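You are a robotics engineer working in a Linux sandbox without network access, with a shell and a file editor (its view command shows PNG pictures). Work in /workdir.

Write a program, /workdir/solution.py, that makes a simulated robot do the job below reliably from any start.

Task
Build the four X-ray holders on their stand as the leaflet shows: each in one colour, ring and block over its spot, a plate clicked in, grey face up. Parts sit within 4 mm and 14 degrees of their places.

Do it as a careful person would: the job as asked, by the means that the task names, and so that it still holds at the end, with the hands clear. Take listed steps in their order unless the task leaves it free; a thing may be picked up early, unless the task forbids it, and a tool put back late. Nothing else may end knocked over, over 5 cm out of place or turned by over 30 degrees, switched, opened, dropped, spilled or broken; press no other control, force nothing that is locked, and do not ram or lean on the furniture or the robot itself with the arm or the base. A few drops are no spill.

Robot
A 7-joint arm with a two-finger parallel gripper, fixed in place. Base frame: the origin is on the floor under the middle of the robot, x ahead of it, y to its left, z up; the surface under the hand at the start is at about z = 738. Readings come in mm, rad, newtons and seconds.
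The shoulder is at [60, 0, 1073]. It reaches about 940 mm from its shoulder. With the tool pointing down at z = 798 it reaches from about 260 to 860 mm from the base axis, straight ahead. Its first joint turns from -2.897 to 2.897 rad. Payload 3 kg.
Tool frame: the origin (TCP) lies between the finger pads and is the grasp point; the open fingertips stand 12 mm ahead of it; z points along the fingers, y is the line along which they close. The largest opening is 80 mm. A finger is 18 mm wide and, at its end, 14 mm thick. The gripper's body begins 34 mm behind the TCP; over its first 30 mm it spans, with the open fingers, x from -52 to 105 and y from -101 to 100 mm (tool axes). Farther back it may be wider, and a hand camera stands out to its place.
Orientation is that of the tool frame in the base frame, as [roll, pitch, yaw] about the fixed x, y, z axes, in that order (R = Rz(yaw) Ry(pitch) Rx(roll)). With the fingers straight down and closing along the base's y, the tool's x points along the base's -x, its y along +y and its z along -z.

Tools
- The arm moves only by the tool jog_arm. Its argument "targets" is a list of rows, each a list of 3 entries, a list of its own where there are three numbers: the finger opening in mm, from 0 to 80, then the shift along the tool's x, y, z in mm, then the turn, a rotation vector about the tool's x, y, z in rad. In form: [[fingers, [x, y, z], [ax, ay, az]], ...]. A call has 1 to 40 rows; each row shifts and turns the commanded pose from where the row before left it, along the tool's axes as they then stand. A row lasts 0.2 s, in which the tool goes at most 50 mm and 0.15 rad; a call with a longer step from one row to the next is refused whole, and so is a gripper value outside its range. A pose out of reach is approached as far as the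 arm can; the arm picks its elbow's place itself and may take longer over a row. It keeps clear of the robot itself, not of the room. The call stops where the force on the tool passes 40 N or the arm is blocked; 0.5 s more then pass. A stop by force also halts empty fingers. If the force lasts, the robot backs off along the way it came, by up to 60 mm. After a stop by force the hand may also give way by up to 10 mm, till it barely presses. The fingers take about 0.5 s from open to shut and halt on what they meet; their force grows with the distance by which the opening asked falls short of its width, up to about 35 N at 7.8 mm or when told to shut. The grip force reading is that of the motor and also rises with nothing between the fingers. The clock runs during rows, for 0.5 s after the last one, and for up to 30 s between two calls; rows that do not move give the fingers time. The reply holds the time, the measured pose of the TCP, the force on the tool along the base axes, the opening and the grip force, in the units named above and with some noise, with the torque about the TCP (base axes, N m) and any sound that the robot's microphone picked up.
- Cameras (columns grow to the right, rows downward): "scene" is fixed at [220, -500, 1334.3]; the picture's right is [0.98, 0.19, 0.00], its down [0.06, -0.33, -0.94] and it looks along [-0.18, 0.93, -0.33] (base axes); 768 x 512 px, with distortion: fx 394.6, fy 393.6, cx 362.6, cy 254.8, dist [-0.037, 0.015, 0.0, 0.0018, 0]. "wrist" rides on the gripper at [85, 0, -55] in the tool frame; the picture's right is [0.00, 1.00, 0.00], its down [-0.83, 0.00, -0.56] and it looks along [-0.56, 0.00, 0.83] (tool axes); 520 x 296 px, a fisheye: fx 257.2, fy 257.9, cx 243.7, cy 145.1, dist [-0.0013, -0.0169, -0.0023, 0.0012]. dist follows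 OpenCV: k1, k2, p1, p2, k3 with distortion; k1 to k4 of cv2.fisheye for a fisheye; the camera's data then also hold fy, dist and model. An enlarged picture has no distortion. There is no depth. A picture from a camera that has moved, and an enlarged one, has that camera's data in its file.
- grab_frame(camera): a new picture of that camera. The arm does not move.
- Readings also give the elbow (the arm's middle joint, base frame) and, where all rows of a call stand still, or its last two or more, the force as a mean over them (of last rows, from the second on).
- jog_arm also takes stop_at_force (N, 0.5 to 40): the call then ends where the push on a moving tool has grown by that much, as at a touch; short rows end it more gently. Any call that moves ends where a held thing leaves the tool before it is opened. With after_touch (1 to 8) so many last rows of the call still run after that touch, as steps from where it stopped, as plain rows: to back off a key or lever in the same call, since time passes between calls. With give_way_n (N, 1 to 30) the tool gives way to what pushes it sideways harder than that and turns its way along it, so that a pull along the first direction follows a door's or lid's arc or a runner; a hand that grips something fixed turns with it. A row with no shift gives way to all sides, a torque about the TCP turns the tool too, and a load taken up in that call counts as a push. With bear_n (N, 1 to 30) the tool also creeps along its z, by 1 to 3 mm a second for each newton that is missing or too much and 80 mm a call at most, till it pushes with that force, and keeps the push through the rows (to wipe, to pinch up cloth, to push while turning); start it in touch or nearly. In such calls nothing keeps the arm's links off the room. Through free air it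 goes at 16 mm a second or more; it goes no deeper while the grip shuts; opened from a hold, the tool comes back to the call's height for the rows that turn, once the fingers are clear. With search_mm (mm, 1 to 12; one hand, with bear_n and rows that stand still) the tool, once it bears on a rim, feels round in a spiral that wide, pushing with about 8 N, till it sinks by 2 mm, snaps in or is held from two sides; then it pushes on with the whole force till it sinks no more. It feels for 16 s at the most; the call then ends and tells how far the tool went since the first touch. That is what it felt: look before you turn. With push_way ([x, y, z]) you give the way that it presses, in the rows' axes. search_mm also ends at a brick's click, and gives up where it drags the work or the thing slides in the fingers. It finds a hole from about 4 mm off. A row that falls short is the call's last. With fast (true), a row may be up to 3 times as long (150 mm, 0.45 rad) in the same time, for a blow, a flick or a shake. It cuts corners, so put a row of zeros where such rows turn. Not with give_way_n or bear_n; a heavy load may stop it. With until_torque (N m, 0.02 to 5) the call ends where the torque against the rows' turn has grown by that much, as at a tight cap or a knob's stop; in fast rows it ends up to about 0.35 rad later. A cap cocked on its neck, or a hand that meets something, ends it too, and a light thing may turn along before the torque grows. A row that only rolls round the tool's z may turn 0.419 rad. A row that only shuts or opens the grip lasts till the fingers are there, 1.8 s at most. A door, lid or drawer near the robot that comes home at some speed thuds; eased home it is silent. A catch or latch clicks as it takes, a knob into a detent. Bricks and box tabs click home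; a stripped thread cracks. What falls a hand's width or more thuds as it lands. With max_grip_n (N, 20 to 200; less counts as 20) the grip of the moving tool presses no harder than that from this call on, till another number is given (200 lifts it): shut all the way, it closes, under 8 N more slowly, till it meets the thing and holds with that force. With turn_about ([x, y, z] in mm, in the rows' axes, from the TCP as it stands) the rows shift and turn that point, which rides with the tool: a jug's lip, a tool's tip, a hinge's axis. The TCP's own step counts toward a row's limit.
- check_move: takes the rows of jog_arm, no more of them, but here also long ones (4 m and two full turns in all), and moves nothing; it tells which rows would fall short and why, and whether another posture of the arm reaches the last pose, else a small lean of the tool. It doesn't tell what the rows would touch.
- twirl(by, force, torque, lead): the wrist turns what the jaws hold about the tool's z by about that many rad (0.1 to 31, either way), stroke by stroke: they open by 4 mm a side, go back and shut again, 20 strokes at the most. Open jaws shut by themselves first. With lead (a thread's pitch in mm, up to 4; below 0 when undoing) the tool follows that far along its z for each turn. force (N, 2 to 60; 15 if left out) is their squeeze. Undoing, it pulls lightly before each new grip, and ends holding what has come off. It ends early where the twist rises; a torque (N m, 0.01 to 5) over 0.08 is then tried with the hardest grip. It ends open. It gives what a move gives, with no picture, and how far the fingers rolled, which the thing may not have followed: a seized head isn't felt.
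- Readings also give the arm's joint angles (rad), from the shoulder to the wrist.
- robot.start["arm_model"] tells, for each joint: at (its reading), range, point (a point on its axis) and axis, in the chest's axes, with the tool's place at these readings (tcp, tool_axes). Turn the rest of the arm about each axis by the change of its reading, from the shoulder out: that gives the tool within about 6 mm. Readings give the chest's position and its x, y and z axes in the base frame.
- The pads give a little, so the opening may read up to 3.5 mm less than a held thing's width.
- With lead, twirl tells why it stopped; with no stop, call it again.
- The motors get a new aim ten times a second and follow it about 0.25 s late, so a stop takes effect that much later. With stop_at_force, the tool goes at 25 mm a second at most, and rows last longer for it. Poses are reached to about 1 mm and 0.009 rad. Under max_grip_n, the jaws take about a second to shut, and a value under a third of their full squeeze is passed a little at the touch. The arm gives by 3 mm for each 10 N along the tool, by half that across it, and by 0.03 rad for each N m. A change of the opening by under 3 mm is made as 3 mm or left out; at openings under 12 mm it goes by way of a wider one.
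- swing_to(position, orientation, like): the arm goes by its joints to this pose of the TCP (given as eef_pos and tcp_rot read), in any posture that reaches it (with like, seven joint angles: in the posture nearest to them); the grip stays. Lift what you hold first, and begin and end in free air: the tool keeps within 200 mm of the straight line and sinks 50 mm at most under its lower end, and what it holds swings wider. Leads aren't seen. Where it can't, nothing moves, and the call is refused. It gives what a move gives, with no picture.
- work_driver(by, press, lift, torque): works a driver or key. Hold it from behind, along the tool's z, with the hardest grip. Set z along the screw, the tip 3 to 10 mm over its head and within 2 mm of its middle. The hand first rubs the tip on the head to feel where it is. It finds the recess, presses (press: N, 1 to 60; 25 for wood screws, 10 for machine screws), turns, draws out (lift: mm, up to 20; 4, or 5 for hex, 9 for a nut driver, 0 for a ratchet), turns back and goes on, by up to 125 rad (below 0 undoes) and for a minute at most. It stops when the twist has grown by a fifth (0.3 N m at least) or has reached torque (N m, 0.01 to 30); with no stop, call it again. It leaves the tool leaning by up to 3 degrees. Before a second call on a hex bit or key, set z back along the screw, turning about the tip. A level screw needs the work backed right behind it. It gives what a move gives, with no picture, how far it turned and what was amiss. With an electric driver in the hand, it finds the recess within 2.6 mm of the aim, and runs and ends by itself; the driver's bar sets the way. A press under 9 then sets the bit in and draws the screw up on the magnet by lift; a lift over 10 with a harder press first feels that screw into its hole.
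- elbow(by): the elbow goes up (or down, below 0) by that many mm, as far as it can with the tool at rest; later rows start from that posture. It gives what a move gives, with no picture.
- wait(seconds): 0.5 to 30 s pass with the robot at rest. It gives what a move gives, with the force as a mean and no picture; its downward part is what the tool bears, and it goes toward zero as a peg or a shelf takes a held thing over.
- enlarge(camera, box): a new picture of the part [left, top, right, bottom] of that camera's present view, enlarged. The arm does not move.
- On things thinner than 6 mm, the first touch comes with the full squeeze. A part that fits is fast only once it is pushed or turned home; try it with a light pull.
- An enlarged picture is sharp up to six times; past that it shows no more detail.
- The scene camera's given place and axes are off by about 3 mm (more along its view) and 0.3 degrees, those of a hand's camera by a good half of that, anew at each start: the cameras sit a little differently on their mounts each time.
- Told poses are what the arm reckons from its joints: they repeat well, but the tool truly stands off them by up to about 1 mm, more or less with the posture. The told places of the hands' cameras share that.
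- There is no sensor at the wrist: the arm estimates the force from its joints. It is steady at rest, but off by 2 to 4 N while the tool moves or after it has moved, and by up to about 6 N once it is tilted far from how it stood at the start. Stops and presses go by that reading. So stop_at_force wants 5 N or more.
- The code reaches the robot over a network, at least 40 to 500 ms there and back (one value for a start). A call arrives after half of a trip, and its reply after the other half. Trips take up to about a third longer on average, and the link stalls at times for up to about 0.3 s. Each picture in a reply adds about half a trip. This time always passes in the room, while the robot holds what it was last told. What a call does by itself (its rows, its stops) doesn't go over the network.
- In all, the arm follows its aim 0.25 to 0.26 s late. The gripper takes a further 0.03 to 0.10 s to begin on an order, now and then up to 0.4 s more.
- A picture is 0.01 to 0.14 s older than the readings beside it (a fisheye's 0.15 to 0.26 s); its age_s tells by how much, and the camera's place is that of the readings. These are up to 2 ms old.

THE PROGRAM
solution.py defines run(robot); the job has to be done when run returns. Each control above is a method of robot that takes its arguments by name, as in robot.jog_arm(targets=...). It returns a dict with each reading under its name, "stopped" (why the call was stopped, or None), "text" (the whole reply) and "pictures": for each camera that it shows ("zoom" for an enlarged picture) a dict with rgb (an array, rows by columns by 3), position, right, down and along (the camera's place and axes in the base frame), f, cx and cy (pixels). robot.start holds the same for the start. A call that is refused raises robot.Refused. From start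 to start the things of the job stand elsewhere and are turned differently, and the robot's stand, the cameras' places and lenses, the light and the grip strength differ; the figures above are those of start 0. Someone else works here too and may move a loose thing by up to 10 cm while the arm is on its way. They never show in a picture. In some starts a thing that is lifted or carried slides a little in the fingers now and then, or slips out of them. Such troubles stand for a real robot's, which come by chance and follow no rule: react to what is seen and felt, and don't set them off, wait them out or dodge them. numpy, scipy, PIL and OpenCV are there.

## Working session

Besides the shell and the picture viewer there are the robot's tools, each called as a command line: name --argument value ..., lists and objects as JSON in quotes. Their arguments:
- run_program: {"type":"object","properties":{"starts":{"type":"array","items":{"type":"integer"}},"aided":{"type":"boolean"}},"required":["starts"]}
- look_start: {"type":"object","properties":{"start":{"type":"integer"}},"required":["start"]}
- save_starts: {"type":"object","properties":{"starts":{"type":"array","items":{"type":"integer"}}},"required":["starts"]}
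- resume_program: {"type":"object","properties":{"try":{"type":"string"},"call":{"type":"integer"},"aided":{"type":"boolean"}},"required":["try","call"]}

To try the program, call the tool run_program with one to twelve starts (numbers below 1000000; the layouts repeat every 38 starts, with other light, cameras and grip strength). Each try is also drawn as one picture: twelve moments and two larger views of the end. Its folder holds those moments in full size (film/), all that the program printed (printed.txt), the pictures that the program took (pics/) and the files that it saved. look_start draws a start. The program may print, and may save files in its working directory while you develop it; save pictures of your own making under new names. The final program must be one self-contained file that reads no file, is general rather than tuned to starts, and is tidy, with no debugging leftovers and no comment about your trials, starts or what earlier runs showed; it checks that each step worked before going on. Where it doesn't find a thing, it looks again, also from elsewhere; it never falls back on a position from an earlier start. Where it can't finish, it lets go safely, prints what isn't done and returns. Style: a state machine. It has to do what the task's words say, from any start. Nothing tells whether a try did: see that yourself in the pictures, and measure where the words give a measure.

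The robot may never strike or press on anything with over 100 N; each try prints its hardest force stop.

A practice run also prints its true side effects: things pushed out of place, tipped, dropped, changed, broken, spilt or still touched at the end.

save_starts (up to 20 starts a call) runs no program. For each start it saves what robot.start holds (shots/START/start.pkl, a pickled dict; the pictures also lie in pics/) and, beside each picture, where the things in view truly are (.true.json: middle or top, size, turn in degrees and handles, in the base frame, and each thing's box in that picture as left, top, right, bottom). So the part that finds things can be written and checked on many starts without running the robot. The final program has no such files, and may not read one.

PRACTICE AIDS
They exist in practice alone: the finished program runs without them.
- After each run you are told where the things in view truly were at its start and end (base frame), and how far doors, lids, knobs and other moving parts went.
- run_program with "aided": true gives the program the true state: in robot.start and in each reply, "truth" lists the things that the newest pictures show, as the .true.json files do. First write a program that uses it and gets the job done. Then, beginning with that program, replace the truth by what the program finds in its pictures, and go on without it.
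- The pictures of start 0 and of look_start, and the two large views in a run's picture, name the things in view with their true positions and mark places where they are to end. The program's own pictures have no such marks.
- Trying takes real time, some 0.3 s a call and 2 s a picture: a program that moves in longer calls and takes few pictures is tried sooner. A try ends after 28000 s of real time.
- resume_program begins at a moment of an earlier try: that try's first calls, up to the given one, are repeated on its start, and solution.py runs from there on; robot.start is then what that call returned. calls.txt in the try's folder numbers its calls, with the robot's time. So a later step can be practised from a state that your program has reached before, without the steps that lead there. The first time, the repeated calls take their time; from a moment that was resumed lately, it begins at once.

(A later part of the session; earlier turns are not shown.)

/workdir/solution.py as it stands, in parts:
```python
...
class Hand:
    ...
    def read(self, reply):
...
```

View /workdir/tmp/ends.png

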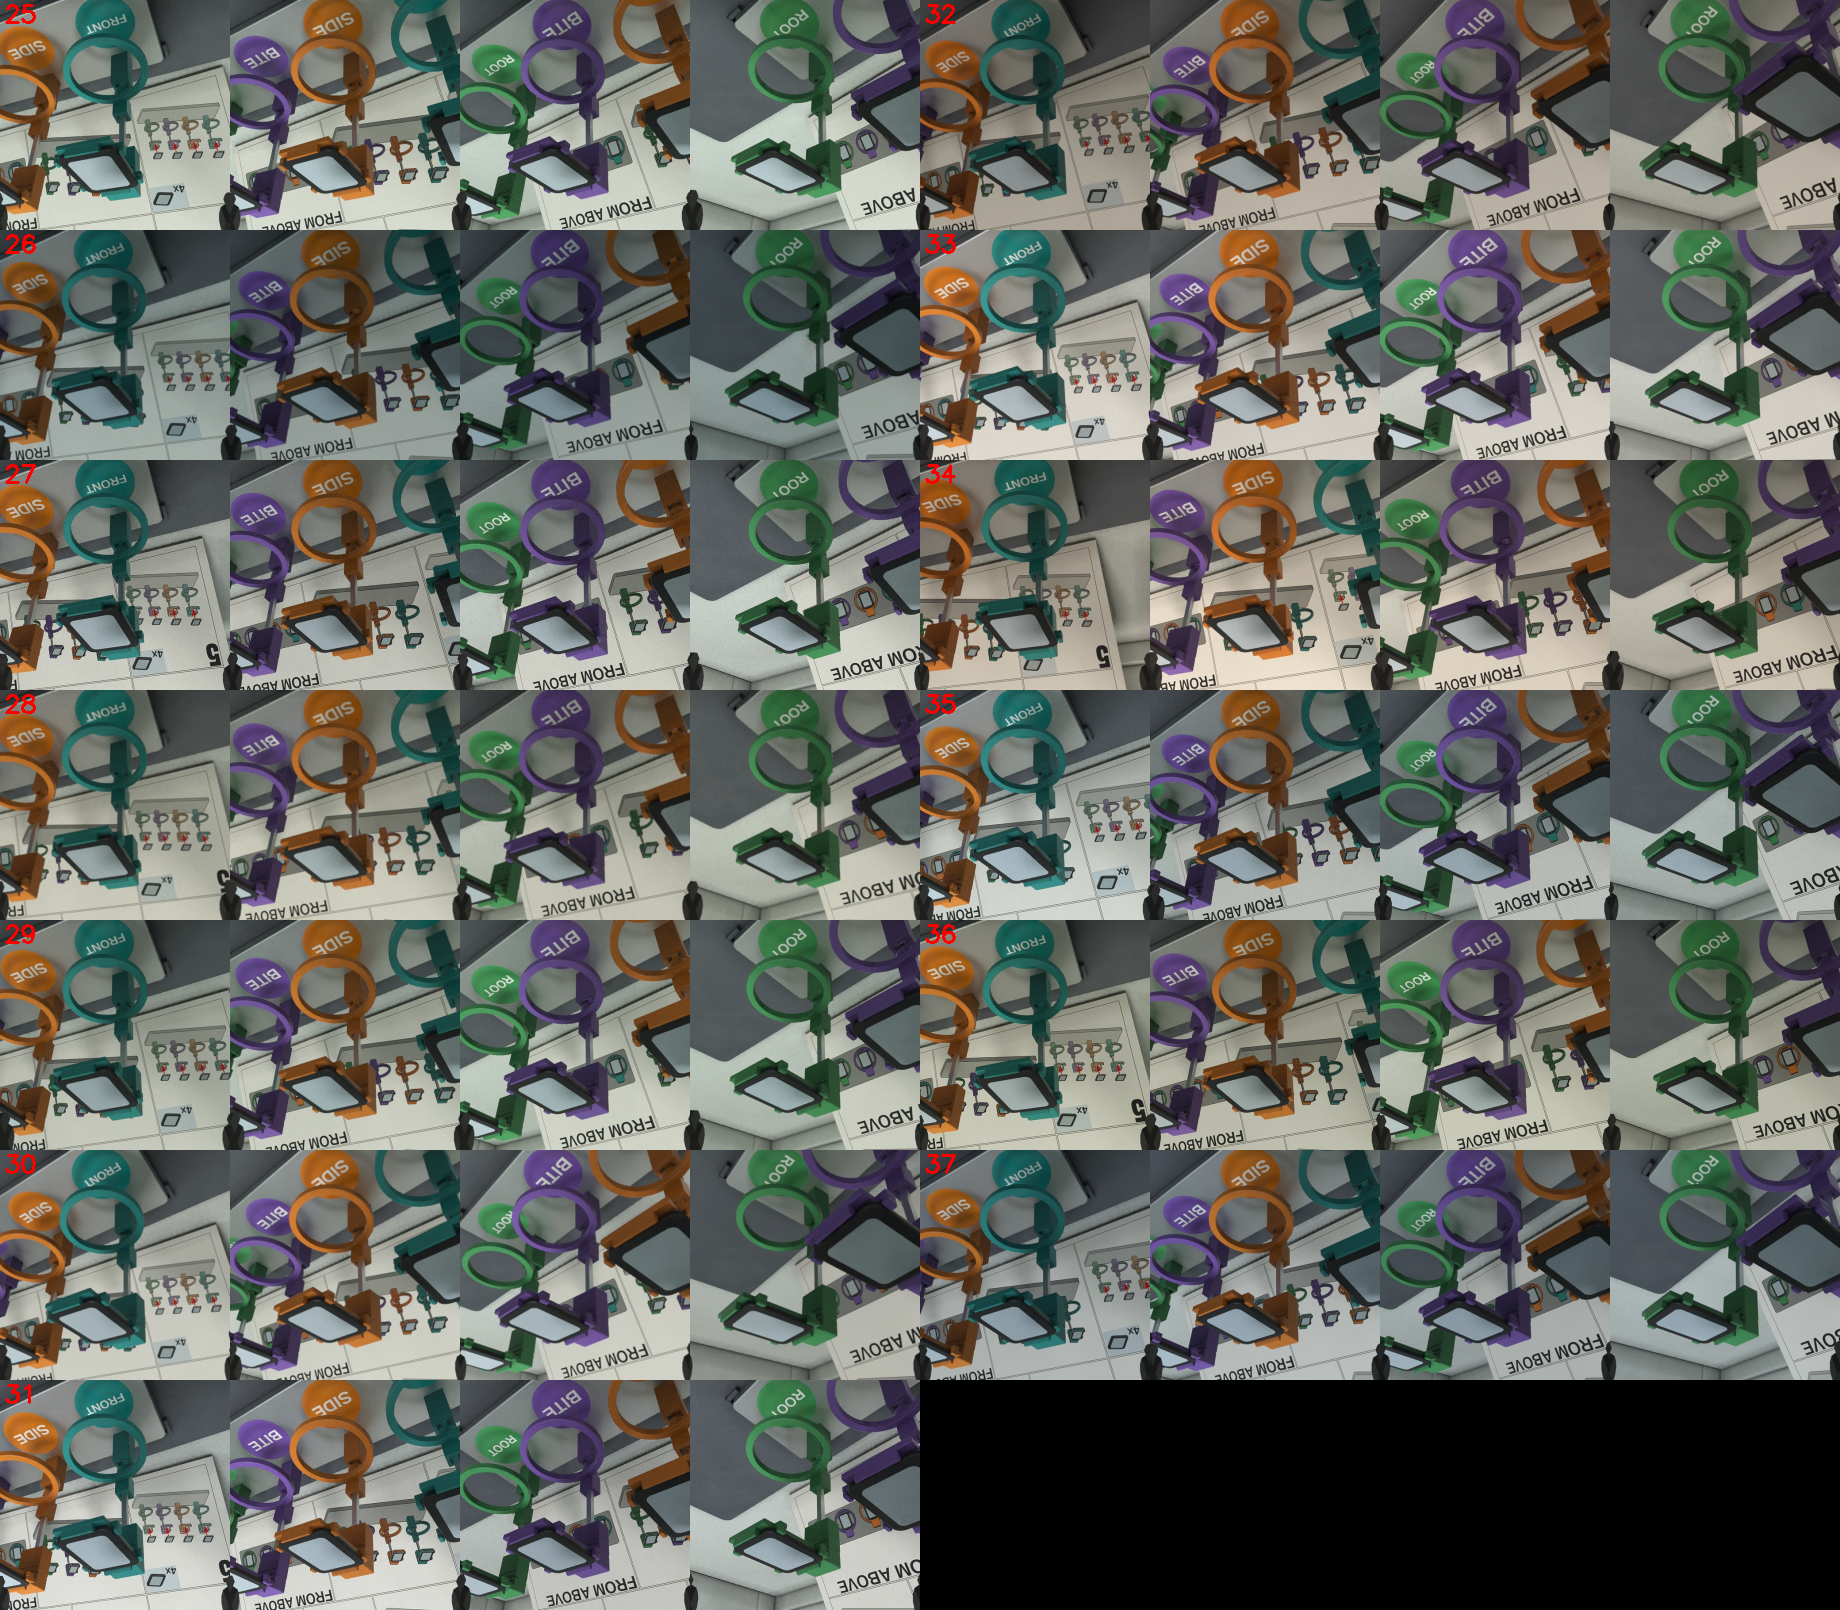

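```bash
cd /workdir && python3 - <<'EOF'
import ast,re,collections
s=open('solution.py').read(); t=ast.parse(s)
c=collections.Counter(re.findall(r'[A-Za-z_]\w*',s))
names=[n.name for n in ast.walk(t) if isinstance(n,(ast.FunctionDef,ast.ClassDef))]+[n.id for b in t.body if isinstance(b,ast.Assign) for g in b.targets for n in ast.walk(g) if isinstance(n,ast.Name)]
print('used once:',[n for n in names if c[n]==1 and n.upper() not in c])
print('imports:',[l for l in s.split('\n') if re.match(r'\s*(import|from) \w+.*',l) and 'import' in l])
print([l.strip() for l in s.split('\n') if 'print(' in l or ('#' in l and '----' not in l)])
EOF
cmp solution.py runs/056_start25/solution.py && cmp solution.py runs/057_start30/solution.py && echo "delivered file = tested file"
```

```text
used once: ['__str__']
imports: ['import enum', 'import functools', 'import itertools', 'from collections import namedtuple', 'import cv2', 'import numpy as np', 'from scipy.spatial import ConvexHull, cKDTree', 'from scipy.spatial.transform import Rotation']
['print(f"{state.name}, {self.part or \'the stand\'}: {setback}")', 'print("Not done: " + "; ".join(missing) if missing else "All four holders are built.")', "self.let_go(11 * Z, 4)  # the fingertips leave the block's side lugs before they open wide"]
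delivered file = tested file
```

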